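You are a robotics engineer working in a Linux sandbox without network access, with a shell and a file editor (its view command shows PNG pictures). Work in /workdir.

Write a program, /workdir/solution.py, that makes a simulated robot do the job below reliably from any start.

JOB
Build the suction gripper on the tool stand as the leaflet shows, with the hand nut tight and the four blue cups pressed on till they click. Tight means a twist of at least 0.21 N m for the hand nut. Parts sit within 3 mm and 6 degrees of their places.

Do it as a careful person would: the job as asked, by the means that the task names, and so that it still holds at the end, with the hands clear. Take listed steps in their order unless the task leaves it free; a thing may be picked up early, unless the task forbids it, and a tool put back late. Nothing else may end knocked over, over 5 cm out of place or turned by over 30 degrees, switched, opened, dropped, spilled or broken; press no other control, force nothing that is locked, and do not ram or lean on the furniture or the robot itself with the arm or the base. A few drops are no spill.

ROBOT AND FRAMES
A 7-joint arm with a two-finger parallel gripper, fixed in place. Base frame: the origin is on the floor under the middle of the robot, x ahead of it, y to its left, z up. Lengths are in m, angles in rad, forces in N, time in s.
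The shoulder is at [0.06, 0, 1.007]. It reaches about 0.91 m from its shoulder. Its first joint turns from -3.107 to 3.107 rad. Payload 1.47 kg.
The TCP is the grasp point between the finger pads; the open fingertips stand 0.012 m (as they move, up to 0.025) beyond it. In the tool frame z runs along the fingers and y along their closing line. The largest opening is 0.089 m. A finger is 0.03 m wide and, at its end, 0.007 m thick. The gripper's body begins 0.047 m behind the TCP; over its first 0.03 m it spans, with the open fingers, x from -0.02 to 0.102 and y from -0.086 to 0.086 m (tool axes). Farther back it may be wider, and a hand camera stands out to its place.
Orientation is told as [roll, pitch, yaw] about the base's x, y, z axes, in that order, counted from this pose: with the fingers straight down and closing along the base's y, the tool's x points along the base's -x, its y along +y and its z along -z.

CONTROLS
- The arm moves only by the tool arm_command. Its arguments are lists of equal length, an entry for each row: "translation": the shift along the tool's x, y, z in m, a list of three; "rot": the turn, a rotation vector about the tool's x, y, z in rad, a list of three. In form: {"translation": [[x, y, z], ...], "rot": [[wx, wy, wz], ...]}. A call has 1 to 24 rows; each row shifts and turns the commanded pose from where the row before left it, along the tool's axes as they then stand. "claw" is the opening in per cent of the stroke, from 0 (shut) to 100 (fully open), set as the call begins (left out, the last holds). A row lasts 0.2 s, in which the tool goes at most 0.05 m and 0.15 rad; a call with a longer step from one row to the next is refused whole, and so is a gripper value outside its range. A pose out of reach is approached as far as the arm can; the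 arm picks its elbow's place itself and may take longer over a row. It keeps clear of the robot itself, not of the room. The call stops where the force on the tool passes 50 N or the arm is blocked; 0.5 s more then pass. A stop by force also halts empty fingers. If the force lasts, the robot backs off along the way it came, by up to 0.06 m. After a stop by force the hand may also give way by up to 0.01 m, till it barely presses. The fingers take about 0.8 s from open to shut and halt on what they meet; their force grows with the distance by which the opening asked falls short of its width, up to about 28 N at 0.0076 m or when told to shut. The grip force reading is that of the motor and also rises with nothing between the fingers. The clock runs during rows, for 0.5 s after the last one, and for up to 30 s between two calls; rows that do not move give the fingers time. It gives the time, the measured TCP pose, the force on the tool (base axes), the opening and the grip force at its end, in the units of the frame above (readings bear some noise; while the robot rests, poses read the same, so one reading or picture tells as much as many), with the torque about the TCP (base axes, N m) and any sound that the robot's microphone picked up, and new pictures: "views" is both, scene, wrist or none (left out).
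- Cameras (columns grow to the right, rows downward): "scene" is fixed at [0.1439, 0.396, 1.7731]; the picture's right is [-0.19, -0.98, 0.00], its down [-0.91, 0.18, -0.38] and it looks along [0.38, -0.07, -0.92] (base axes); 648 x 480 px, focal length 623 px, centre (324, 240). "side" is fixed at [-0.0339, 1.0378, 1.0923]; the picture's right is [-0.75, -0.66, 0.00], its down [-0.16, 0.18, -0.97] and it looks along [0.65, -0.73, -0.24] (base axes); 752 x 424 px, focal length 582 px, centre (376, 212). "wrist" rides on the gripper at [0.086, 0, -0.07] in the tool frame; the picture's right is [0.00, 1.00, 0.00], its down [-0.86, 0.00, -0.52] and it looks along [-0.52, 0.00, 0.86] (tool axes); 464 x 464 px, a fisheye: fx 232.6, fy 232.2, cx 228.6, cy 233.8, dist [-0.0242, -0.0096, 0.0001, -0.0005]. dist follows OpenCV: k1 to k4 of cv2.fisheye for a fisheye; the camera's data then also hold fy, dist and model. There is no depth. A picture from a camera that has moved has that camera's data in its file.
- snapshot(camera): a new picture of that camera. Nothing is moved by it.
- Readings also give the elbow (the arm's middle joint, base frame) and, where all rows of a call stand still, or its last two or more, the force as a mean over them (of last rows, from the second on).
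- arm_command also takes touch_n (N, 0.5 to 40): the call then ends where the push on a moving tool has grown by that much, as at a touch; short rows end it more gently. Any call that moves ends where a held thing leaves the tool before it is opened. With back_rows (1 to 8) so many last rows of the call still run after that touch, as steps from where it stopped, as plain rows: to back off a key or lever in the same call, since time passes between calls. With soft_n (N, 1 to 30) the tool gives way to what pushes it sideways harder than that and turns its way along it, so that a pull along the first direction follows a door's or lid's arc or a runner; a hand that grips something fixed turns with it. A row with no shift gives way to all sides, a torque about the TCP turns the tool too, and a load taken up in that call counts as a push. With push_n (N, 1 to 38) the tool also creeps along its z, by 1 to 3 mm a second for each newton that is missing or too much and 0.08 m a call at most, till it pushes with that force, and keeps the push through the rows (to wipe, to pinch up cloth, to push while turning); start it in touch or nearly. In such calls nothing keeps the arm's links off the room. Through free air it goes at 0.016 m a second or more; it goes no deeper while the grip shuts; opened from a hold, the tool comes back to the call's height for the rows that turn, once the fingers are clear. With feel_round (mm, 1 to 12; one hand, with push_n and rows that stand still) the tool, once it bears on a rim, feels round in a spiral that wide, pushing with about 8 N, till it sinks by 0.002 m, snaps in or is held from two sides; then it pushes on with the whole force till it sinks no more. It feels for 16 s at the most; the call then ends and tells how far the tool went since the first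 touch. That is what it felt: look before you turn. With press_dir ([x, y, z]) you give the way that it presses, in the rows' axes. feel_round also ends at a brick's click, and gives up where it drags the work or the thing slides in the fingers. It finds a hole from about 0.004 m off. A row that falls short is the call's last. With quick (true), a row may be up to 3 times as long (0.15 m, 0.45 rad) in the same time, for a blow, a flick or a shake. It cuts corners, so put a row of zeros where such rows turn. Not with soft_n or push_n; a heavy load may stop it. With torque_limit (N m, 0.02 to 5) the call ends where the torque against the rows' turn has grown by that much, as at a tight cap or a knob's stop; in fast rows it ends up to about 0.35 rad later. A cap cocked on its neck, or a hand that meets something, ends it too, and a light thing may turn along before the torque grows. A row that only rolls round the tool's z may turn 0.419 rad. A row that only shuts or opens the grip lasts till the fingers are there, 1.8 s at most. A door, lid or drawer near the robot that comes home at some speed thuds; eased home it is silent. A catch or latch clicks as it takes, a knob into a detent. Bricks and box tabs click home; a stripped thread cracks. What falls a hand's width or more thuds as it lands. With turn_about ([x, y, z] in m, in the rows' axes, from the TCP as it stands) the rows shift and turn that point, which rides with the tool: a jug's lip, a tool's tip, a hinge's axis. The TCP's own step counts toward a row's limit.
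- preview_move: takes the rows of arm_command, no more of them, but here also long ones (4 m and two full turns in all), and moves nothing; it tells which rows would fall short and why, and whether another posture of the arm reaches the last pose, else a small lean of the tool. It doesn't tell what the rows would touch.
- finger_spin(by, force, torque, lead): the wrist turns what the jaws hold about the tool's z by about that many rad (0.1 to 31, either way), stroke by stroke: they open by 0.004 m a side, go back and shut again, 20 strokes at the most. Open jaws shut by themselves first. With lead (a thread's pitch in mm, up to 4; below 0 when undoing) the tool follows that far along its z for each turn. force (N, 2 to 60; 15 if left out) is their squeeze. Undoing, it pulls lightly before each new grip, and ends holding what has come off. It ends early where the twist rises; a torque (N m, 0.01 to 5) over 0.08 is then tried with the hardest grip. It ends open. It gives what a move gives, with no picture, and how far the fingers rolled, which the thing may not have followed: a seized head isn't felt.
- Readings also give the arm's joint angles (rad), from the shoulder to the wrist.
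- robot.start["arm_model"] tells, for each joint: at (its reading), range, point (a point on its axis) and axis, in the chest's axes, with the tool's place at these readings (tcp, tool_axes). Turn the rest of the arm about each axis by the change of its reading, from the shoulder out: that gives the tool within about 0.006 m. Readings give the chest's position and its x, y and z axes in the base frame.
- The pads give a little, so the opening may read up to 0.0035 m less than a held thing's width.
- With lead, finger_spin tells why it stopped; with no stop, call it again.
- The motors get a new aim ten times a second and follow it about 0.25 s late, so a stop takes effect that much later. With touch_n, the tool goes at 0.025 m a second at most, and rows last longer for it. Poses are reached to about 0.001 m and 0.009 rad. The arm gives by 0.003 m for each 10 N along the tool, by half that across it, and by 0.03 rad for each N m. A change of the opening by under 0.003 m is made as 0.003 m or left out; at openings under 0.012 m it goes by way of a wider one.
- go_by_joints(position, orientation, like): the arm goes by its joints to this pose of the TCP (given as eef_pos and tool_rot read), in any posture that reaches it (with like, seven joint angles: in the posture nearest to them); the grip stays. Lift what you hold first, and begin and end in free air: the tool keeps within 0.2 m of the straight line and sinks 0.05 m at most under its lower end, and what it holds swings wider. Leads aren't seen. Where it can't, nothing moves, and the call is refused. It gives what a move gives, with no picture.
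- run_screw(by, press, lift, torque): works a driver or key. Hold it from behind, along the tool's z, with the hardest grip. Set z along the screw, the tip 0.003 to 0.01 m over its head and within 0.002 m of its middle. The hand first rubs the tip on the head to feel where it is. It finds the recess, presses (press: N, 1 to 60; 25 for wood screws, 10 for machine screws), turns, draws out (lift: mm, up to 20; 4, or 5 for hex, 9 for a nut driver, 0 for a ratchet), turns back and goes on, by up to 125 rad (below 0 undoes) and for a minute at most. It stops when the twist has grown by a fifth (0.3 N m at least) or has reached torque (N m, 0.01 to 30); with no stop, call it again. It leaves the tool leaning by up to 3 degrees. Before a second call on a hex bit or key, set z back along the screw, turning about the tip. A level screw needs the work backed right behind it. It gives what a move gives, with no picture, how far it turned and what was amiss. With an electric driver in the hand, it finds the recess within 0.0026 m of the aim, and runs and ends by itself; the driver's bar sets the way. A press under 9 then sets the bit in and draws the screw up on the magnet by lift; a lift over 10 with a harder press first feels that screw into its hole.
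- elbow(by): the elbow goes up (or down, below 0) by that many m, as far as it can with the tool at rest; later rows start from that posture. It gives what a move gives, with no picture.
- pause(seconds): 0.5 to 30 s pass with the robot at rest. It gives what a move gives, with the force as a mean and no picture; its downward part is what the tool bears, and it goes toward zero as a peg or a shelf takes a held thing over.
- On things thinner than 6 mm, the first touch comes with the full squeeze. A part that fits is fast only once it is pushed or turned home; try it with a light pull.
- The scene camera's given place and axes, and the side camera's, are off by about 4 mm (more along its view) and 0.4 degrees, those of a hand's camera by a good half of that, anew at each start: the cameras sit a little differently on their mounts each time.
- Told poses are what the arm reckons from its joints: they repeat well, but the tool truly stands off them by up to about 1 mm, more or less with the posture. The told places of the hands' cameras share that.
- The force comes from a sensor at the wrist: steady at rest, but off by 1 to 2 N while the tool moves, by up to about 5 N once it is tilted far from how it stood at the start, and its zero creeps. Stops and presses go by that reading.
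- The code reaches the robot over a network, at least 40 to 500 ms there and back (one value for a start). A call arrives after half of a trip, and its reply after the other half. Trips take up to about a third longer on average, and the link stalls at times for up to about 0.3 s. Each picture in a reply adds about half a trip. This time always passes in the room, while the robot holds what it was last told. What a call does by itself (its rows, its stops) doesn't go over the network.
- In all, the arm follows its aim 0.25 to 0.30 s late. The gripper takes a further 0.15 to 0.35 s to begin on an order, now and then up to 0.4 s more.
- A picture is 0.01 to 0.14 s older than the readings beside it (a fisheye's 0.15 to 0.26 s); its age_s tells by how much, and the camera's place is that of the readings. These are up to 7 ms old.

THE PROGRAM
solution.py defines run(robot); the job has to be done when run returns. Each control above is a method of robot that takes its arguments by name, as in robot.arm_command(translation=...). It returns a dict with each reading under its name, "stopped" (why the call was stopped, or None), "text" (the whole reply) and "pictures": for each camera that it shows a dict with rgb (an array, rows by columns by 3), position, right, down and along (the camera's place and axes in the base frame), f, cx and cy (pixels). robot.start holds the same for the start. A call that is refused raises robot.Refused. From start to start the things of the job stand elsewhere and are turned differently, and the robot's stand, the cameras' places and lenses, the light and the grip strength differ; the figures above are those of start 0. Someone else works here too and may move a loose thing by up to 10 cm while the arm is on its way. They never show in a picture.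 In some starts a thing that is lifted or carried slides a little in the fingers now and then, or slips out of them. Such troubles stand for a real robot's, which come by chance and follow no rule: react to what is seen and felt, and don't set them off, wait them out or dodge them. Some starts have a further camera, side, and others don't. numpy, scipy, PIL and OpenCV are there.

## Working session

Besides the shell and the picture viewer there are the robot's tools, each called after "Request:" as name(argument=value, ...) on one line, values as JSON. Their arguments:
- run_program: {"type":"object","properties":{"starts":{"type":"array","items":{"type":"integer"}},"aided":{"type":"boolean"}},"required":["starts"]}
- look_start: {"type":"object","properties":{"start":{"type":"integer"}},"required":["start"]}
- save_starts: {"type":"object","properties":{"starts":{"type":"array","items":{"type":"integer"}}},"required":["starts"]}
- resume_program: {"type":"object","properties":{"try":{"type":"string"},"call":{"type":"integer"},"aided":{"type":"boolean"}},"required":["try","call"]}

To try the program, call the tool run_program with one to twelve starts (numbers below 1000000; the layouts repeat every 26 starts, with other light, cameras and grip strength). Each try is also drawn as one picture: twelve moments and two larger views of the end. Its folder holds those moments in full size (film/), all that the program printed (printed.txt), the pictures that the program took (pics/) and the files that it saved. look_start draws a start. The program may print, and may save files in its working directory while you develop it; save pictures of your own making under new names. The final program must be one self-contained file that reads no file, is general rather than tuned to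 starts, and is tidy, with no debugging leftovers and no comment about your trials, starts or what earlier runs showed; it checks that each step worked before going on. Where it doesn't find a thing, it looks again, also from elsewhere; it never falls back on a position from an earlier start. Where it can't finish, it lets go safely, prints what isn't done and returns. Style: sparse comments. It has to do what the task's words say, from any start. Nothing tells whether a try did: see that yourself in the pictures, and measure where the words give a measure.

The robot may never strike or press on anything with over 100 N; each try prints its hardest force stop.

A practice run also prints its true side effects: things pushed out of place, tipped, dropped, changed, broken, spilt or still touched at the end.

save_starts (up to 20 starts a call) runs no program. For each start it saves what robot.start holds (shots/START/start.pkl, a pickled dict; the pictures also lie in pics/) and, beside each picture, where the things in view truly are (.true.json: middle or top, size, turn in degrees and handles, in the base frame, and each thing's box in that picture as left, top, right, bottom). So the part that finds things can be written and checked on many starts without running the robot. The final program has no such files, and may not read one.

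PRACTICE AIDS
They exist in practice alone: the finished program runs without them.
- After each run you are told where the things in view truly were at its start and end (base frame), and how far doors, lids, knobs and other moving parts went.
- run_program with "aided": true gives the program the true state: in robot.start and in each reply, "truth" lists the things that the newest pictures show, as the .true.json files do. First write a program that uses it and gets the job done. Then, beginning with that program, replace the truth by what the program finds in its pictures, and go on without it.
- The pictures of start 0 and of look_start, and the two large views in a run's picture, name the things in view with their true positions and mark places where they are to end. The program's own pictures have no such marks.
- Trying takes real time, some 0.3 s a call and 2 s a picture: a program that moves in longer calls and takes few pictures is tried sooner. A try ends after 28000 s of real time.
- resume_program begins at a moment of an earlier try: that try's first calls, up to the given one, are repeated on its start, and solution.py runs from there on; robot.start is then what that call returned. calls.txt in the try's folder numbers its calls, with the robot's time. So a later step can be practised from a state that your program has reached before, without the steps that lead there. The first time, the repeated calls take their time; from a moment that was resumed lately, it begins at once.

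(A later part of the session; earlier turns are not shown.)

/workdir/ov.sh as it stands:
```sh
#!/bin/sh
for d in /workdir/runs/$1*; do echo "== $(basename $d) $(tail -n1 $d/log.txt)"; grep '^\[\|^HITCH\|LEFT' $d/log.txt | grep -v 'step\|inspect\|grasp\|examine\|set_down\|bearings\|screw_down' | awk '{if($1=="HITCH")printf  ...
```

```bash
cd /workdir && ./ov.sh 041 | head -80; wc -l src/*.py; ls runs | tail -20
```

```text
== 041_start320 END 641 calls 1758 s
[1]overview [25]move_aside:cup LEFT cup !a part has been moved | [34]recover [46]move_aside:cup [82]m [120]m [149]m [183]m !the part left the fingers | [185]recover [197]move_aside:stem [234]m [255]move_aside:stem !the fingers did not close on the stem | [263]recover [275]move_aside:stem [298]move_aside:stem [332]m !the part left the fingers | [367]recover [386]m [421]m [463]tighten [488]m [521]m [556]m [583]move_aside:cup [619]m 
== 041_start342 END 688 calls 1977 s
[1]overview [25]move_aside:stem !the part left the fingers | [40]recover [45]overview [76]m [123]m [156]m [185]m [246]m [296]m LEFT nut !a part has been moved | [318]recover [324]overview [356]m !the nut does not go on | [397]recover [427]m [467]tighten [495]m [529]m [570]m [598]move_aside:cup [623]move_aside:cup [664]m 
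== 041_start343 END 443 calls 1505 s
[1]overview [34]m [74]m [114]m [152]m [185]m [213]m [243]m [282]tighten [308]m [346]m [378]m [416]m 
== 041_start359 END 455 calls 1526 s
[1]overview [38]m [74]m [103]m [133]m [163]m [185]move_aside:cup [219]m [251]m [285]tighten [315]m [361]m [398]m [431]m 
== 041_start371 END 594 calls 1777 s
[1]overview [25]move_aside:nut [61]m !the part left the fingers | [63]recover [83]m [123]m [155]m [184]m [205]move_aside:stem [237]move_aside:stem [274]m [301]m [348]m [384]tighten [409]m [442]m [479]m [516]m !the part left the fingers | [518]recover [532]move_aside:cup [569]m 
== 041_start372 END 534 calls 1764 s
[1]overview [25]move_aside:cup !the part left the fingers | [37]recover [45]overview [80]m [113]m [144]m !the part left the fingers | [146]recover [157]move_aside:stem [193]m LEFT stem [223]m [240]move_aside:stem [275]m [303]m [331]m [370]tighten [405]m [439]m [476]m [512]m 
== 041_start373 END 530 calls 1646 s
[1]overview LEFT manifold !a part has been moved | [30]recover [50]m [82]m [108]m !the part left the fingers | [110]recover [121]move_aside:stem [162]m [188]move_aside:stem [230]m [266]m [295]m [330]m [368]tighten [398]m [432]m [469]m [506]m 
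== 041_start374 END 661 calls 1923 s
[1]overview [25]move_aside:cup [62]m [99]m [132]m [164]m [197]m !the part left the fingers | [199]recover [209]overview [233]move_aside:stem !the fingers did not close on the stem | [240]recover [252]move_aside:stem !the fingers did not close on the stem | [259]recover [271]move_aside:stem [292]move_aside:stem [323]m [359]m [390]m [422]tighten [453]m [485]m [528]m [570]m !the part left the fingers | [572]recover [586]move_aside:cup [607]move_aside:cup [641]m 
== 041_start375 END 472 calls 1629 s
[1]overview [34]m [68]m [96]m [121]m [149]m [179]m [230]m [266]tighten LEFT cup !a part has been moved | [287]recover [297]move_aside:cup [342]m [376]m [418]m [452]m 
== 041_start376 END 471 calls 1508 s
[1]overview [25]move_aside:stem [46]move_aside:cup [83]m [120]m [153]m [181]m [208]m [238]m [270]m [308]tighten [343]m [380]m [411]m [448]m 
== 041_start377 END 581 calls 1819 s
[1]overview [34]m [73]m [101]m [136]m [167]m [193]m !the part left the fingers | [195]recover [207]move_aside:retainer [246]m [276]m [322]tighten [347]m [379]m LEFT cup !a part has been moved | [412]recover [436]m [475]m !the part left the fingers | [477]recover [489]move_aside:cup [523]move_aside:cup [561]m 
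== 041_start378 END 1715 calls 3386 s
[1]overview [25]move_aside:cup [59]m [89]m [115]m !the part left the fingers | [117]recover [126]move_aside:stem [154]move_aside:stem [184]move_aside:stem !the fingers did not close on the stem | [191]recover [205]move_aside:stem [234]move_aside:stem [260]move_aside:stem [288]move_aside:stem [312]move_aside:stem [339]move_aside:stem [365]move_aside:stem [387]move_aside:stem [414]move_aside:stem [439]move_aside:stem [462]move_aside:stem [486]move_aside:stem [512]move_aside:stem [535]move_aside:stem [561]move_aside:stem [584]move_aside:stem !the part left the fingers | [597]recover [611]move_aside:stem !the fingers did not close on the stem | [621]recover LEFT stem [641]move_aside:stem !the part left the fingers | [656]recover [670]move_aside:stem !the fingers did not close on the stem | [677]recover [691]move_aside:stem [718]move_aside:stem [745]move_aside:stem [770]move_aside:stem [793]move_aside:stem [816]move_aside:stem [840]move_aside:stem [862]move_aside:stem [886]move_aside:stem [909]move_aside:stem [938]move_aside:stem [963]move_aside:stem [987]move_aside:stem [1010]move_aside:stem [1036]move_aside:stem [1061]move_aside:stem [1083]move_aside:stem [1104]move_aside:stem [1124]move_aside:stem [1150]move_aside:stem [1178]move_aside:stem [1203]move_aside:stem [1228]move_aside:stem [1256]move_aside:stem [1282]move_aside:stem [1308]move_aside:stem [1332]move_aside:stem [1354]move_aside:stem [1379]move_aside:stem [1405]move_aside:stem [1433]move_aside:stem [1461]move_aside:stem [1489]move_aside:stem [1512]move_aside:stem [1536]move_aside:stem [1559]move_aside:stem [1581]move_aside:stem [1603]move_aside:stem [1624]move_aside:stem [1645]move_aside:stem [1671]move_aside:stem [1693]move_aside:stem 
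   81 src/a_geom.py
  228 src/b_shapes.py
  416 src/c_vision.py
  156 src/d_arm.py
   87 src/dbg.py
  202 src/e_plan.py
  255 src/f_bench.py
  462 src/g_job.py
 1887 total
040_start365
040_start366
040_start367
040_start368
040_start369
040_start370
040_start371
040_start372
041_start320
041_start342
041_start343
041_start359
041_start371
041_start372
041_start373
041_start374
041_start375
041_start376
041_start377
041_start378
```

```bash
cd /workdir && cat src/g_job.py
```

```text
# ---------------------------------------------------------------- the job

# Over the table: what each part has to get past on its way down, and the lowest height at which it can catch.
WAY_IN = {MANIFOLD: (0.077, 0.050), STEM: (0.055, 0.052), RETAINER: (0.099, 0.073), NUT: (0.077, 0.075),
          CUP: (0.099, 0.0955)}
FEELERS = np.array([(0, 0), (0, 0), (1, 0), (0, 1), (-1, 0), (0, -1), (1, 1), (-1, 1), (-1, -1), (1, -1), (2, 0),
                    (0, 2), (-2, 0), (0, -2)]) * MM
CUP_PUSHES = (8, 11, 14, 17, 20, 23)
GIVE = 1.5  # the side force to which the hand gives way while it pushes
THREAD_PITCH = 1.5
KNOB_HOLD = 0.006 + tip_reach(GRIPS[NUT][0])  # the TCP over the nut's foot, with the fingertips clear of the retainer
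TIGHT_TWISTS = (0.34, 0.32, 0.3, 0.28)  # for each new grip, all well over the 0.21 N m asked
MOST_STEPS, MOST_HITCHES = 70, 12


def swivelled(*angles):
    """The headings that are turned by these angles from pointing away from the robot."""
    return lambda place, held: bearing(place) + np.array(angles)


def facing(yaw):
    """The headings at which a held cross comes to lie along that yaw."""
    def headings(place, held):
        return yaw - Pose(R=attitude(0, pitch_in_hand(held)) @ held.R).yaw + QUARTER * np.arange(4)
    return headings


class Job(Bench):
    def __init__(self, robot):
        super().__init__(robot)
        self.tight = False
        self.last_seen = None
        self.lost, self.shunned = {}, []

    # -------- taking and putting

    def note_hold(self):
        """Notes how the part looks in the fingers before it is lifted. A cross is best measured just there."""
        shape, held = self.load
        self.last_seen = fit_held(self.arm.look(), shape, held, self.solids()) or held
        if isinstance(shape, Cross) and length(self.last_seen.p - held.p) > 0.003:
            self.load.pose = self.last_seen

    def check_hold(self):
        """Allows for any slide of the part in the fingers. Returns the picture that tells."""
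        view, (shape, held) = self.arm.look(), self.load
        seen = fit_held(view, shape, self.last_seen, self.solids())
        now = seen * self.last_seen.inv() * held if seen else held
        if length(now.p - held.p) > 0.0012 or length(now.axis - held.axis) > 0.035:
            self.load.pose, self.last_seen = now, seen
        return view

    def sight(self, part):
        """Puts the part's place right by a picture from close by."""
        view = self.arm.look()
        if self.review([view]):
            raise Hitch("a part has been moved")
        pose, share = fit([view], *part, [2, 2, 0.01, 0.01, 0.01, 2], others=self.solids(but=part))
        if share > 0.25:
            part.pose = pose

    def grasp(self, plan):
        arm, part = self.arm, plan.part
        shape, grasp = part.shape, part.pose.inv() * plan.grasp
        rise = max(0.03, TABLE + 0.072 - fingertips(plan.grasp, plan.opening))
        self.shunned.append(plan.grasp)
        self.travel(plan.grasp.shifted(UP * rise), plan.opening)
        if self.unwind(beyond=1.3):
            self.travel(plan.grasp.shifted(UP * rise), plan.opening)
        self.sight(part)
        arm.settle((part.pose * grasp).shifted(UP * rise))
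        if arm.lower(rise - 0.002, 0.008, 6):
            raise Hitch(f"the hand met something on its way to the {shape.name}")
        arm.settle(part.pose * grasp)
        self.sight(part)
        held = arm.hand.inv() * part.pose
        arm.grip(SOFT_HOLD * (shape is CUP))
        if not (arm.gripping and 0.6 * min(plan.width, GRIPS[shape][0]) < arm.width < 1.12 * plan.width):
            raise Hitch(f"the fingers did not close on the {shape.name}")
        self.shunned.pop()
        self.loose.remove(part)
        self.load, self.last_seen = Thing(shape, in_jaws(shape, held) if plan.proper else held), held
        if plan.proper:
            self.note_hold()

    def take(self, plan):
        self.grasp(plan)
        self.arm.shift(UP * 0.015, step=0.005)
        self.arm.shift(UP * 0.02, step=0.02)

    def let_go(self, into):
        """Opens the fingers and draws the hand up. The part joins that list."""
        shape, held = self.load
        part = Thing(shape, self.arm.hand * held)
        self.load = None
        into.append(part)
        self.arm.open(max(opening_for(shape), self.arm.width + 0.01))
        self.arm.shift(UP * 0.04, step=0.015)
        return part

    def set_down(self, plan):
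        arm = self.arm
        self.travel(placing(*self.load, plan.place + UP * 0.03, plan.heading, plan.lean))
        if plan.proper:
            self.check_hold()
        goal = placing(*self.load, plan.place, plan.heading, plan.lean)
        bottom = goal.p[2] + max(TABLE + 0.001 - fingertips(goal, arm.width), -0.003)
        arm.settle(Pose([*goal.p[:2], max(arm.hand.p[2], bottom + 0.02)], goal.R))
        arm.lower(arm.hand.p[2] - bottom - 0.01, 0.003, 4)
        arm.lower(arm.hand.p[2] - bottom, 0.001, 2.5)
        self.let_go(self.loose)

    # -------- clearing the way

    def blocker(self, plan):
        """The loose part that is most in the way of the plan."""
        obstacles = Obstacles([part for part in self.loose if part is not plan.part])
        shape, held = plan.part.shape, plan.grasp.inv() * plan.part.pose
        hands = plan.grasp, placing(shape, held, plan.place, plan.heading, plan.lean)
        gaps = np.min([obstacles.gaps(hand_shape(plan.opening), hand) for hand in hands], axis=0)
        return obstacles.things[gaps.argmin()]

    def plan_aside(self, part, things):
        """A plan to stand the part on a free spot or, failing that, to lay it there ready to be stood up."""
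        obstacles, spots, floor = Obstacles(things, self.shunned), self.free_spots(part), self.floor(part.middle)
        tilts = TILTS if isinstance(part.shape, Round) and part.pose.lean < 0.7 else ALL_TILTS
        plan = plan_move(part, floor, obstacles, spots, swivelled(*SWIVELS), tilts)
        if not plan and part.pose.lean >= 0.7:
            lean = min(part.pose.lean, 1.68)
            plan = (plan_move(part, floor, obstacles, spots, swivelled(0), tilts, lean)
                    or plan_move(part, floor, obstacles, spots, swivelled(-1.8, 1.8), TILTS, -lean))
        return plan or plan_fetch(part, floor, obstacles, spots)

    def move_aside(self, part, depth=0):
        plan = self.plan_aside(part, self.things(but=part))
        if plan:
            self.take(plan)
            self.set_down(plan)
            return
        plan = self.plan_aside(part, self.fixtures + self.built)
        if not plan or depth > 2:
            raise Hitch(f"there is no way to take the {part.shape.name}")
        other = self.blocker(plan)
        if self.examine(other):
            self.move_aside(other, depth + 1)

    def crowding(self):
        """A loose part that would be hit, or be hard to take, once those before it are built."""
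        earlier = []
        for shape in ORDER:
            alike = [Thing(shape, place) for place in self.vacancies(shape)]
            for i, part in enumerate(self.queue(shape)):
                if shape is MANIFOLD or length((part.middle - self.stand.middle)[:2]) > 0.14:
                    continue
                things = self.fixtures + self.built + earlier
                coming = Obstacles(earlier + alike * (i > 0))
                plan = self.plan_mount(part, things + alike * (i > 0), things)
                if not plan or plan.cost > 5 or (coming.gaps(*part, np.arange(0, 0.1, 0.015)) < 0.008).any():
                    return part
            earlier += alike
        return None

    # -------- building

    def queue(self, shape):
        return sorted(of_shape(self.loose, shape), key=lambda part: length(part.middle - self.stand.middle))

    def plan_mount(self, part, things, later=None):
        shape, places = part.shape, self.vacancies(part.shape)
        if part.pose.lean > 0.01:
            return None
        headings = facing(places[0].yaw) if isinstance(shape, Cross) else swivelled(*SWIVELS)
        tilts = {NUT: TILTS[:1], STEM: TILTS, CUP: TILTS}.get(shape, ALL_TILTS)
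        return plan_move(part, self.floor(part.middle), Obstacles(things, self.shunned), [place.p for place in places],
                         headings, tilts, later=Obstacles(later or things))

    def on_its_place(self, part):
        """Whether a part that counts as loose is in fact on its seat or, being the nut, on its thread."""
        play = 0.011 if part.shape is NUT else 0.003
        return part.pose.lean < 0.1 and any(
            length((part.pose.p - place.p)[:2]) < 0.003 and abs(part.pose.p[2] - place.p[2]) < play
            and (isinstance(part.shape, Round) or abs(wrap(part.pose.yaw - place.yaw, QUARTER)) < 0.1)
            for place in self.vacancies(part.shape))

    def finish(self, part):
        """Makes sure of a part that is found on its place."""
        part.pose = Pose(part.pose.p, yawed(part.pose.yaw))
        plan = self.plan_mount(part, self.things(but=part))
        if part.shape not in (NUT, CUP) or not plan:
            self.loose.remove(part)
            self.built.append(part)
            return
        self.grasp(plan)
        if part.shape is NUT:
            self.inspect(self.screw_down(plan))
            return
        self.arm.grip()
        self.arm.clicked = False
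        if not (self.withstands_pull() or self.click_on()):
            raise Hitch("the cup does not click")
        self.let_go(self.built)
        self.inspect()

    def advance(self, shape):
        """Does the next thing that it takes to mount a part of this shape."""
        crowding = self.crowding()
        part = crowding or self.queue(shape)[0]
        if not self.examine(part):
            return
        if part.shape is shape and self.on_its_place(part):
            self.finish(part)
            return
        plan = None if crowding else self.plan_mount(part, self.things(but=part))
        if plan:
            self.take(plan)
            self.mount(plan)
            return
        plan = None if crowding else self.plan_mount(part, self.fixtures + self.built)
        if plan:
            part = self.blocker(plan)
            if not self.examine(part):
                return
        self.move_aside(part)

    def line_up(self, plan, height):
        """Brings the held part over its place, its foot at that height. Returns the hand's pose with it home."""
        arm, shape = self.arm, self.load.shape
        rise = UP * (TABLE + height - plan.place[2])
        arm.settle(placing(*self.load, plan.place + rise, plan.heading), self.load.pose.p)
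        view = self.check_hold()
        group = Group([self.stand] + self.built)
        drift, share = fit([view], group, Pose(), [1.5, 1.5, 0.01, 0.01, 0.01, 0.01], reach=3,
                           others=[(shape, arm.hand * self.load.pose)])
        goal = placing(*self.load, plan.place + drift.p * (share > 0.25), plan.heading)
        if (goal * self.load.pose).lean > 0.07:
            raise Hitch(f"the {shape.name} sits askew in the fingers")
        arm.settle(goal.shifted(rise), self.load.pose.p)
        return goal

    def foot_height(self):
        return (self.arm.hand * self.load.pose).p[2]

    def slide_home(self, plan):
        """Lowers the part onto its seat. Where it catches, feels round the spot at which it has come deepest."""
        arm, (top, catch) = self.arm, WAY_IN[self.load.shape]
        goal = self.line_up(plan, top + 0.01)
        if self.load.shape is MANIFOLD and not arm.lower(top - catch + 0.004, 0.003, 3):
            goal = self.line_up(plan, catch + 0.006)
        centre, offsets, catches = goal.p[:2], iter(FEELERS), []
        for _ in FEELERS:
            arm.settle(Pose([*(centre + next(offsets)), arm.hand.p[2]], goal.R), self.load.pose.p)
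            touch = 6 if catches and self.load.shape is STEM else 3  # a stem slides in along its hole's chamfer
            arm.lower(self.foot_height() - plan.place[2] + 0.01, 0.0015, touch)
            if self.foot_height() > plan.place[2] + 0.002:
                self.check_hold()
            if self.foot_height() < TABLE + catch - 0.002:
                if self.foot_height() > plan.place[2] + 0.002:
                    arm.lower(self.foot_height() - plan.place[2], 0.001, 7)
                return
            if catches and arm.hand.p[2] < min(catches) - 0.001:
                centre, offsets = arm.hand.p[:2], iter(FEELERS[2:])
            catches.append(arm.hand.p[2])
            arm.shift(UP * 0.003, step=0.003)
        raise Hitch(f"the {self.load.shape.name} does not go on")

    def square_up(self):
        """Turns the held retainer, and with it the manifold on its boss, back in line with the stand."""
        askew = wrap(self.places(RETAINER)[0].yaw - self.stand.pose.yaw, QUARTER)
        if abs(askew) > 0.04:
            self.arm.move(self.arm.hand.turned(yawed(-askew), self.stand.pose.p), swing=0.015, touch_n=6)

    def withstands_pull(self):
        """Pulls lightly on the held part and eases off again. Returns whether it stayed where it was."""
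        arm = self.arm
        loose_at, pull = arm.hand.p[2] + 0.0025, min(arm.force[2], 0) - 4
        for _ in range(5):
            if arm.force[2] > pull and arm.hand.p[2] < loose_at:
                arm.shift(UP * 0.002, step=0.002, rest=1)
        stayed = arm.hand.p[2] < loose_at
        arm.press(1, soft_n=GIVE)
        return stayed

    def click_on(self):
        """Pushes the held cup ever harder onto its stem. Returns whether it is fast."""
        arm = self.arm
        for attempt in range(4):
            if attempt == 1:
                arm.press(5)
                arm.press(20, feel_round=4)
            if attempt > 1:
                arm.press(5, soft_n=GIVE)
                arm.open(GRIPS[CUP][0] + 0.006)  # a new grip squares a cocked cup
                arm.grip()
            for force in CUP_PUSHES:
                if not arm.clicked:
                    arm.press(force, soft_n=GIVE)
            arm.press(1, soft_n=GIVE)
            if arm.clicked or self.withstands_pull():
                return True
        return False

    def feel_on(self, plan):
        """Sets the part on the tip of its pin and feels round till it sinks on. A cup has to click."""
        arm, shape = self.arm, self.load.shape
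        top, catch = WAY_IN[shape]
        for _ in range(3):
            self.line_up(plan, top + 0.012)
            arm.grip()
            arm.clicked = False
            arm.lower(0.02, 0.0015, 3)
            arm.press(5)
            if shape is NUT or self.foot_height() > TABLE + catch:
                arm.press(8 if shape is NUT else 20, feel_round=4)
            if (arm.clicked or self.foot_height() < TABLE + catch) and (shape is NUT or self.click_on()):
                return
            arm.shift(UP * (TABLE + top + 0.012 - self.foot_height()), step=0.004)
        arm.grip(SOFT_HOLD * (shape is CUP))
        raise Hitch(f"the {shape.name} does not go on")

    def screw_down(self, plan):
        """Spins the nut down the stud. Returns it, as a built part."""
        arm, foot = self.arm, (self.arm.hand * self.load.pose).p
        nut, rolled = Thing(NUT, Pose(plan.place)), 0.0
        self.load, arm.gripping = None, False
        for _ in range(8):
            reply = arm.read(arm.robot.finger_spin(by=9.0, force=15, torque=0.3, lead=THREAD_PITCH))
            if arm.width < 0.005:
                raise Hitch("the nut came off the stud")
            rolled += abs(reply.get("fingers rolled", 0))
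            height = max(foot[2] - rolled * THREAD_PITCH * MM / (2 * np.pi), plan.place[2])
            self.turn_to(Pose([*foot[:2], height + KNOB_HOLD], attitude(plan.heading, 0)))
            if reply["stopped"]:
                break
        self.built.append(nut)
        arm.shift(UP * 0.045, step=0.015)
        return nut

    def turn_to(self, goal):
        arm = self.arm
        arm.go(*(between(arm.hand, goal, share) for share in np.linspace(0.1, 1, 10)), rest=1)
        arm.settle(goal)

    def tighten(self):
        """Twists the seated nut with the hardest grip till the wrist feels it tight."""
        arm, nut = self.arm, of_shape(self.built, NUT)[0]
        centre = self.places(NUT)[0].p + UP * KNOB_HOLD
        goal = Pose(centre, attitude(bearing(centre) + 0.6, 0))
        self.travel(goal.shifted(UP * 0.04), opening_for(NUT) + 0.004)
        pose, share = fit([arm.look()], *nut, [1.5, 1.5, 0.01, 0.01, 0.01, 0.01], others=self.solids(but=nut))
        goal.p[:2] = (pose if share > 0.25 else nut.pose).p[:2]
        arm.settle(goal.shifted(UP * 0.04))
        if arm.lower(0.04, 0.005, 5):
            raise Hitch("the hand met something on its way to the nut")
        for enough in TIGHT_TWISTS:
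            arm.settle(goal)
            zero, twists = arm.twist, []
            arm.grip()
            while arm.gripping and len(twists) < 14 and not self.tight:
                arm.move(arm.hand.turned(yawed(-0.08), arm.hand.p), swing=0.04)
                twists.append(arm.twist - zero)
                self.tight = len(twists) > 2 and np.mean(twists[-3:]) > enough
            arm.open(opening_for(NUT) + 0.004)
            if self.tight:
                print(f"The nut is tightened to {np.mean(twists[-3:]):.2f} N m.")
                break
            self.turn_to(goal)
        arm.shift(UP * 0.045, step=0.015)
        if not self.tight:
            raise Hitch("the nut does not get tight")

    def mount(self, plan):
        shape = self.load.shape
        self.travel(placing(*self.load, [*plan.place[:2], TABLE + WAY_IN[shape][0] + 0.02], plan.heading))
        if shape in (NUT, CUP):
            self.feel_on(plan)
        else:
            self.slide_home(plan)
        if shape is RETAINER:
            self.square_up()
        self.inspect(self.screw_down(plan) if shape is NUT else self.let_go(self.built))

    def put_away(self):
        """Sets the held part on the first free spot that the arm gets to, or else straight down."""
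        arm = self.arm
        part = Thing(self.load.shape, arm.hand * self.load.pose)
        lean = 0.0 if abs(pitch_in_hand(self.load.pose)) < 0.65 else QUARTER
        for place in self.free_spots(part):
            try:
                return self.set_down(Plan(0, part, arm.hand, place, bearing(place), lean))
            except Hitch:
                if not arm.gripping:
                    raise
        arm.lower(fingertips(arm.hand, arm.width) - TABLE, 0.003, 3)
        return self.let_go(self.loose)

    def free_hand(self):
        """Gets the hand up and empty."""
        arm = self.arm
        if not arm.gripping:
            self.load = None
        if not self.load:
            arm.open(max(arm.width + 0.008 * arm.gripping, LOOK_OPENING))
        rise = TABLE + (0.14 if self.load else 0.125) - fingertips(arm.hand, arm.width)
        if rise > 0:
            arm.move(arm.hand.shifted(UP * min(rise, 0.08)), step=0.01)
        if self.load:
            self.put_away()

    def recover(self):
        self.free_hand()
        if self.stand:
            self.unwind()
            self.inspect()

    def step(self):
        """Does the next thing. Returns False once all is done."""
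        due = next((shape for shape in ORDER if self.vacancies(shape)), None) if self.stand else None
        if self.stand and due:
            self.unwind()
        if not self.stand:
            self.get_bearings()
        elif due in (CUP, None) and not self.tight:
            self.tighten()
        elif due is None:
            return False
        elif self.missing() not in ({}, self.lost) or not of_shape(self.loose, due):
            self.search()
            self.lost = self.missing()
            if not of_shape(self.loose, due):
                raise Hitch(f"no {due.name} is to be found")
            self.inspect()
        else:
            self.advance(due)
        return True

    def undone(self):
        left = [f"{count - len(of_shape(self.built, shape))} x {shape.name}" for shape, count in ORDER.items()
                if len(of_shape(self.built, shape)) < count]
        return left + ["tightening the nut"] * (not self.tight)


def run(robot):
    job = Job(robot)
    hitches, pending = 0, False
    for _ in range(MOST_STEPS):
        try:
            if pending:
                job.recover()
            pending = False
            if not job.step():
                break
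        except (Hitch, robot.Refused) as hitch:
            print(f"Hitch: {hitch}")
            hitches, pending = hitches + 1, True
            if hitches > MOST_HITCHES:
                break
    with contextlib.suppress(Hitch, robot.Refused):
        job.free_hand()
    with contextlib.suppress(Hitch, robot.Refused):
        job.rest()
    print("Not done: " + ", ".join(job.undone()) if job.undone() else "The gripper is built.")
```

```bash
cd /workdir && cat src/e_plan.py
```

```text
# ---------------------------------------------------------------- planning

ROOM = 0.02
SWIVELS = np.linspace(-1.8, 1.8, 19)
TILTS = np.array([0, 0.1, 0.2, 0.3, 0.45, 0.6])
ALL_TILTS = np.r_[TILTS, 0.75, 0.9, 1.0, 1.08, 1.15]
TILT_RANGE = (-0.62, 1.2)

# For each part: its width in the jaws and the height at which they pinch it.
GRIPS = {MANIFOLD: (0.026, 0.003), RETAINER: (0.026, -0.0035), STEM: (0.012, 0.033), NUT: (0.031, 0.013),
         CUP: (0.030, 0.015)}
LOWEST_TIPS = {STEM: 0.022, NUT: 0.003, CUP: 0.004}  # over the foot of an upright part
SOFT_HOLD = 0.019  # the opening that holds a rubber cup without crushing it


def opening_for(shape):
    return GRIPS[shape][0] + 0.012


def lowest(shape, pose):
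    return pose(shape.pieces)[..., 2].min()


def pitch_in_hand(held):
    """The tilt of the hand at which the held part stands upright."""
    return np.arctan2(held.axis[0], -held.axis[2])


class Obstacles:
    """Things to keep clear of, and poses of the hand that have not worked."""

    def __init__(self, things, shunned=()):
        self.things, self.shunned = things, shunned
        clouds = [thing.cloud for thing in things]
        self.points = np.vstack(clouds + [np.empty((0, 3))])
        self.owners = np.repeat(np.arange(len(things)), [len(cloud) for cloud in clouds])

    def gaps(self, shape, pose, rises=(0.0,)):
        """The gap, up to ROOM, from each thing to the shape at this pose or raised above it."""
        gaps = np.full(len(self.things), ROOM)
        low, high = shape.pieces.min((0, 1)) - ROOM, shape.pieces.max((0, 1)) + ROOM
        for rise in rises:
            points = pose.shifted(UP * rise).local(self.points)
            near = ((points > low) & (points < high)).all(1)
            np.minimum.at(gaps, self.owners[near], shape.distance(points[near]))
        return gaps

    def cost(self, hand, opening):
        """How awkward it is for the hand to come straight down to this pose; infinite where it can't."""
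        body = hand_shape(opening)
        spare = min(slack(hand), slack(hand.shifted(UP * 0.06)))
        if spare < 0.008 or abs(swivel(hand)) > 1.9 or hand(body.pieces[:4])[..., 2].min() < TABLE + 0.007:
            return np.inf
        gaps = self.gaps(body, hand, (0, 0.02, 0.045))
        if (gaps < 0.0015).any():
            return np.inf
        tilt = np.arccos(np.clip(-hand.axis[2], -1, 1))
        failures = sum(length(hand.p - other.p) < 0.02 and length(turn_vector(hand.R.T @ other.R)) < 0.35
                       for other in self.shunned)
        return (4 * failures + 6 * (ramp(gaps, 0.013, 0) ** 2).sum() + 2 * ramp(spare, 0.03, 0.008) ** 2
                + (0.1 + 1.5 * tilt ** 2) * swivel(hand) ** 2)

    def route(self, start, goal, width, load=None):
        """Poses that lead the hand, and what it holds, from start to goal as low as is safe."""
        riders = [(hand_shape(round(width, 3)), Pose())] + ([load] if load else [])

        def height(hand):
            return min(lowest(shape, hand * pose) for shape, pose in riders) - TABLE

        def room(hand):
            return min(height(hand), *(self.gaps(shape, hand * pose).min(initial=ROOM) for shape, pose in riders))

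        ends = [(hand, room(hand), slack(hand)) for hand in (start, goal)]
        best = (np.inf, None)
        levels = [0.03, 0.055] * bool(load) + [0.085, 0.115, 0.145, 0.2]
        for pull, level in lattice([0, 0.04, 0.1, 0.18], levels):
            aloft = [hand.shifted(UP * max(level - height(hand), 0)
                                  - flat(bearing(hand.p)) * min(pull, max(reach(hand.p) - 0.45, 0)))
                     for hand in (start, goal)]
            path = []
            for a, b in zip([start, *aloft], [*aloft, goal]):
                spin = abs(swivel(b) - swivel(a)) + length(turn_vector(b.R @ a.R.T))
                count = int(np.ceil(max(length(b.p - a.p) / 0.03, spin / 0.2) - 1e-6))
                path += [between(a, b, (i + 1) / count) for i in range(count)] + [b] * (count > 0)
            short = 0.0
            for hand in path[:-2]:
                needed = min(ROOM, *(gap + 0.3 * length(hand.p - end.p) for end, gap, _ in ends)) - 0.002
                short = max(short, needed - room(hand), min(0.006, *(spare for _, _, spare in ends)) - slack(hand))
            best = min(best, (short, path), key=lambda option: option[0])
            if short <= 0:
                break
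        if best[0] > 0.012:
            raise Hitch("there is no free way")
        return best[1]


def grasps(part, floor, tilts):
    """The hand's poses that could take the part, which lies on a floor at that height."""
    shape, pose = part
    width, pinch = GRIPS[shape]
    tip = tip_reach(width)
    pad, axis = np.array([0, 0, tip - 0.01]), pose.axis * np.sign(pose.axis[2])
    if isinstance(shape, Cross):
        pad = np.array([-0.015, 0, tip])
        ways = [(pose.R, k * QUARTER, pose(UP * pinch - flat(k * QUARTER) * 0.052)) for k in range(4)]
    elif axis[2] > 0.7:
        ways = [(turn_between(UP, axis), heading, pose(UP * pinch)) for heading in bearing(pose.p) + SWIVELS]
    else:
        along = np.arctan2(pose.axis[1], pose.axis[0])
        ways = [(np.eye(3), heading, pose(UP * pinch)) for heading in (along, along + np.pi)]
    bottom = floor + 0.0015
    if shape in LOWEST_TIPS and pose.lean < 0.5:
        bottom = max(bottom, pose.p[2] + LOWEST_TIPS[shape])
    for frame, heading, point in ways:
        for tilt in tilts:
            R = frame @ attitude(heading, tilt)
            hand = Pose(point - R @ pad, R)
            lift = max(bottom - fingertips(hand, width), 0)
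            if isinstance(shape, Round) or pinch + lift < shape.height - 0.0025:
                yield hand.shifted(UP * lift)


def fingertips(hand, width):
    """The height of the fingertips' lowest corner."""
    return hand(lattice([-0.015, 0.015], [-width / 2 - 0.01, width / 2 + 0.01], [tip_reach(width)]))[:, 2].min()


def in_jaws(shape, held):
    """The part's pose in the hand once the jaws have squared and centred it."""
    if isinstance(shape, Cross):
        pinch = np.array([0, 0, tip_reach(GRIPS[shape][0]) - 0.01])
        along = max((held.R @ flat(k * QUARTER) for k in range(4)), key=lambda v: v @ (held.p - pinch))
        held = held.turned(turn_between(along, unit(along * [1, 0, 1])), held.p)
    held = held.turned(turn_between(held.axis, unit(held.axis * [1, 0, 1])), held(shape.middle))
    R = turn([0, np.arctan2(held.axis[0], held.axis[2]), 0]) if isinstance(shape, Round) else held.R
    return Pose(held.p * [1, 0, 1], R)


def placing(shape, held, place, heading, lean=0.0):
    """The hand's pose that sets the held part on the place, upright or leaning back by that angle."""
    R = attitude(heading, np.clip(wrap(pitch_in_hand(held) + lean), *TILT_RANGE))
    part = Pose(R=R) * held
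    foot = [*part(shape.middle)[:2], lowest(shape, part)] if lean else part.p
    return Pose(place - foot, R)


class Plan:
    """How a part is taken and where it is put. A width is given where the part is not taken by its proper hold."""

    def __init__(self, cost, part, grasp, place, heading, lean, width=None):
        self.cost, self.part, self.grasp = cost, part, grasp
        self.place, self.heading, self.lean = place, heading, lean
        self.proper, self.width = width is None, width or GRIPS[part.shape][0]
        self.opening = self.width + 0.012


def plan_move(part, floor, obstacles, places, headings, tilts, lean=0.0, later=None):
    """The best plan to put the part on one of the places, or None. later are the obstacles there, if others."""
    shape, opening = part.shape, opening_for(part.shape)
    liked = 0.3 if isinstance(shape, Cross) else 0.0
    options = sorted(((obstacles.cost(hand, opening), hand) for hand in grasps(part, floor, tilts)),
                     key=lambda option: option[0])
    best, tried = None, set()
    for cost, hand in options:
        held = hand.inv() * part.pose
        pitch = pitch_in_hand(held)
        if cost == np.inf or round(pitch, 2) in tried or not TILT_RANGE[0] < wrap(pitch + lean) < TILT_RANGE[1]:
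            continue
        tried.add(round(pitch, 2))
        cost += 3 * (np.arccos(np.clip(-hand.axis[2], -1, 1)) - liked) ** 2 + 3 * (wrap(pitch + lean) - liked) ** 2
        for place in places:
            for heading in headings(place, held):
                if best and cost >= best.cost:
                    break
                goal = placing(shape, held, place, heading, lean)
                drop = max(TABLE + 0.0015 - fingertips(goal, GRIPS[shape][0]), 0)
                total = cost + 100 * drop + (later or obstacles).cost(goal.shifted(UP * drop), opening)
                if drop < 0.007 and total < (best.cost if best else np.inf):
                    best = Plan(total, part, hand, place, heading, lean)
    return best


def plan_fetch(part, floor, obstacles, places):
    """The best plan to pinch the part anyhow and put it, as it lies, on one of the places; or None."""
    options = []
    for heading, tilt, depth in lattice(bearing(part.middle) + SWIVELS, ALL_TILTS, [0.01, 0.002]):
        R = attitude(heading, tilt)
        extent = (part.cloud - part.middle) @ R[:, 1]
        width = round(np.ptp(extent), 3)
        if width < 0.07:
            hand = Pose(part.middle + R @ [0, extent.max() - width / 2, depth - tip_reach(width)], R)
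            hand = hand.shifted(UP * max(floor + 0.0015 - fingertips(hand, width), 0))
            cost = obstacles.cost(hand, width + 0.012) + tilt ** 2 + 30 * width - 300 * depth
            options.append((cost, hand, tilt, width))
    for cost, hand, tilt, width in sorted(options, key=lambda option: option[0]):
        held = hand.inv() * part.pose
        lean = tilt - pitch_in_hand(held)
        for place in places if cost < np.inf else []:
            if obstacles.cost(placing(part.shape, held, place + UP * 0.004, bearing(place), lean), width + 0.012) < 3:
                return Plan(cost, part, hand, place, bearing(place), lean, width)
    return None
```

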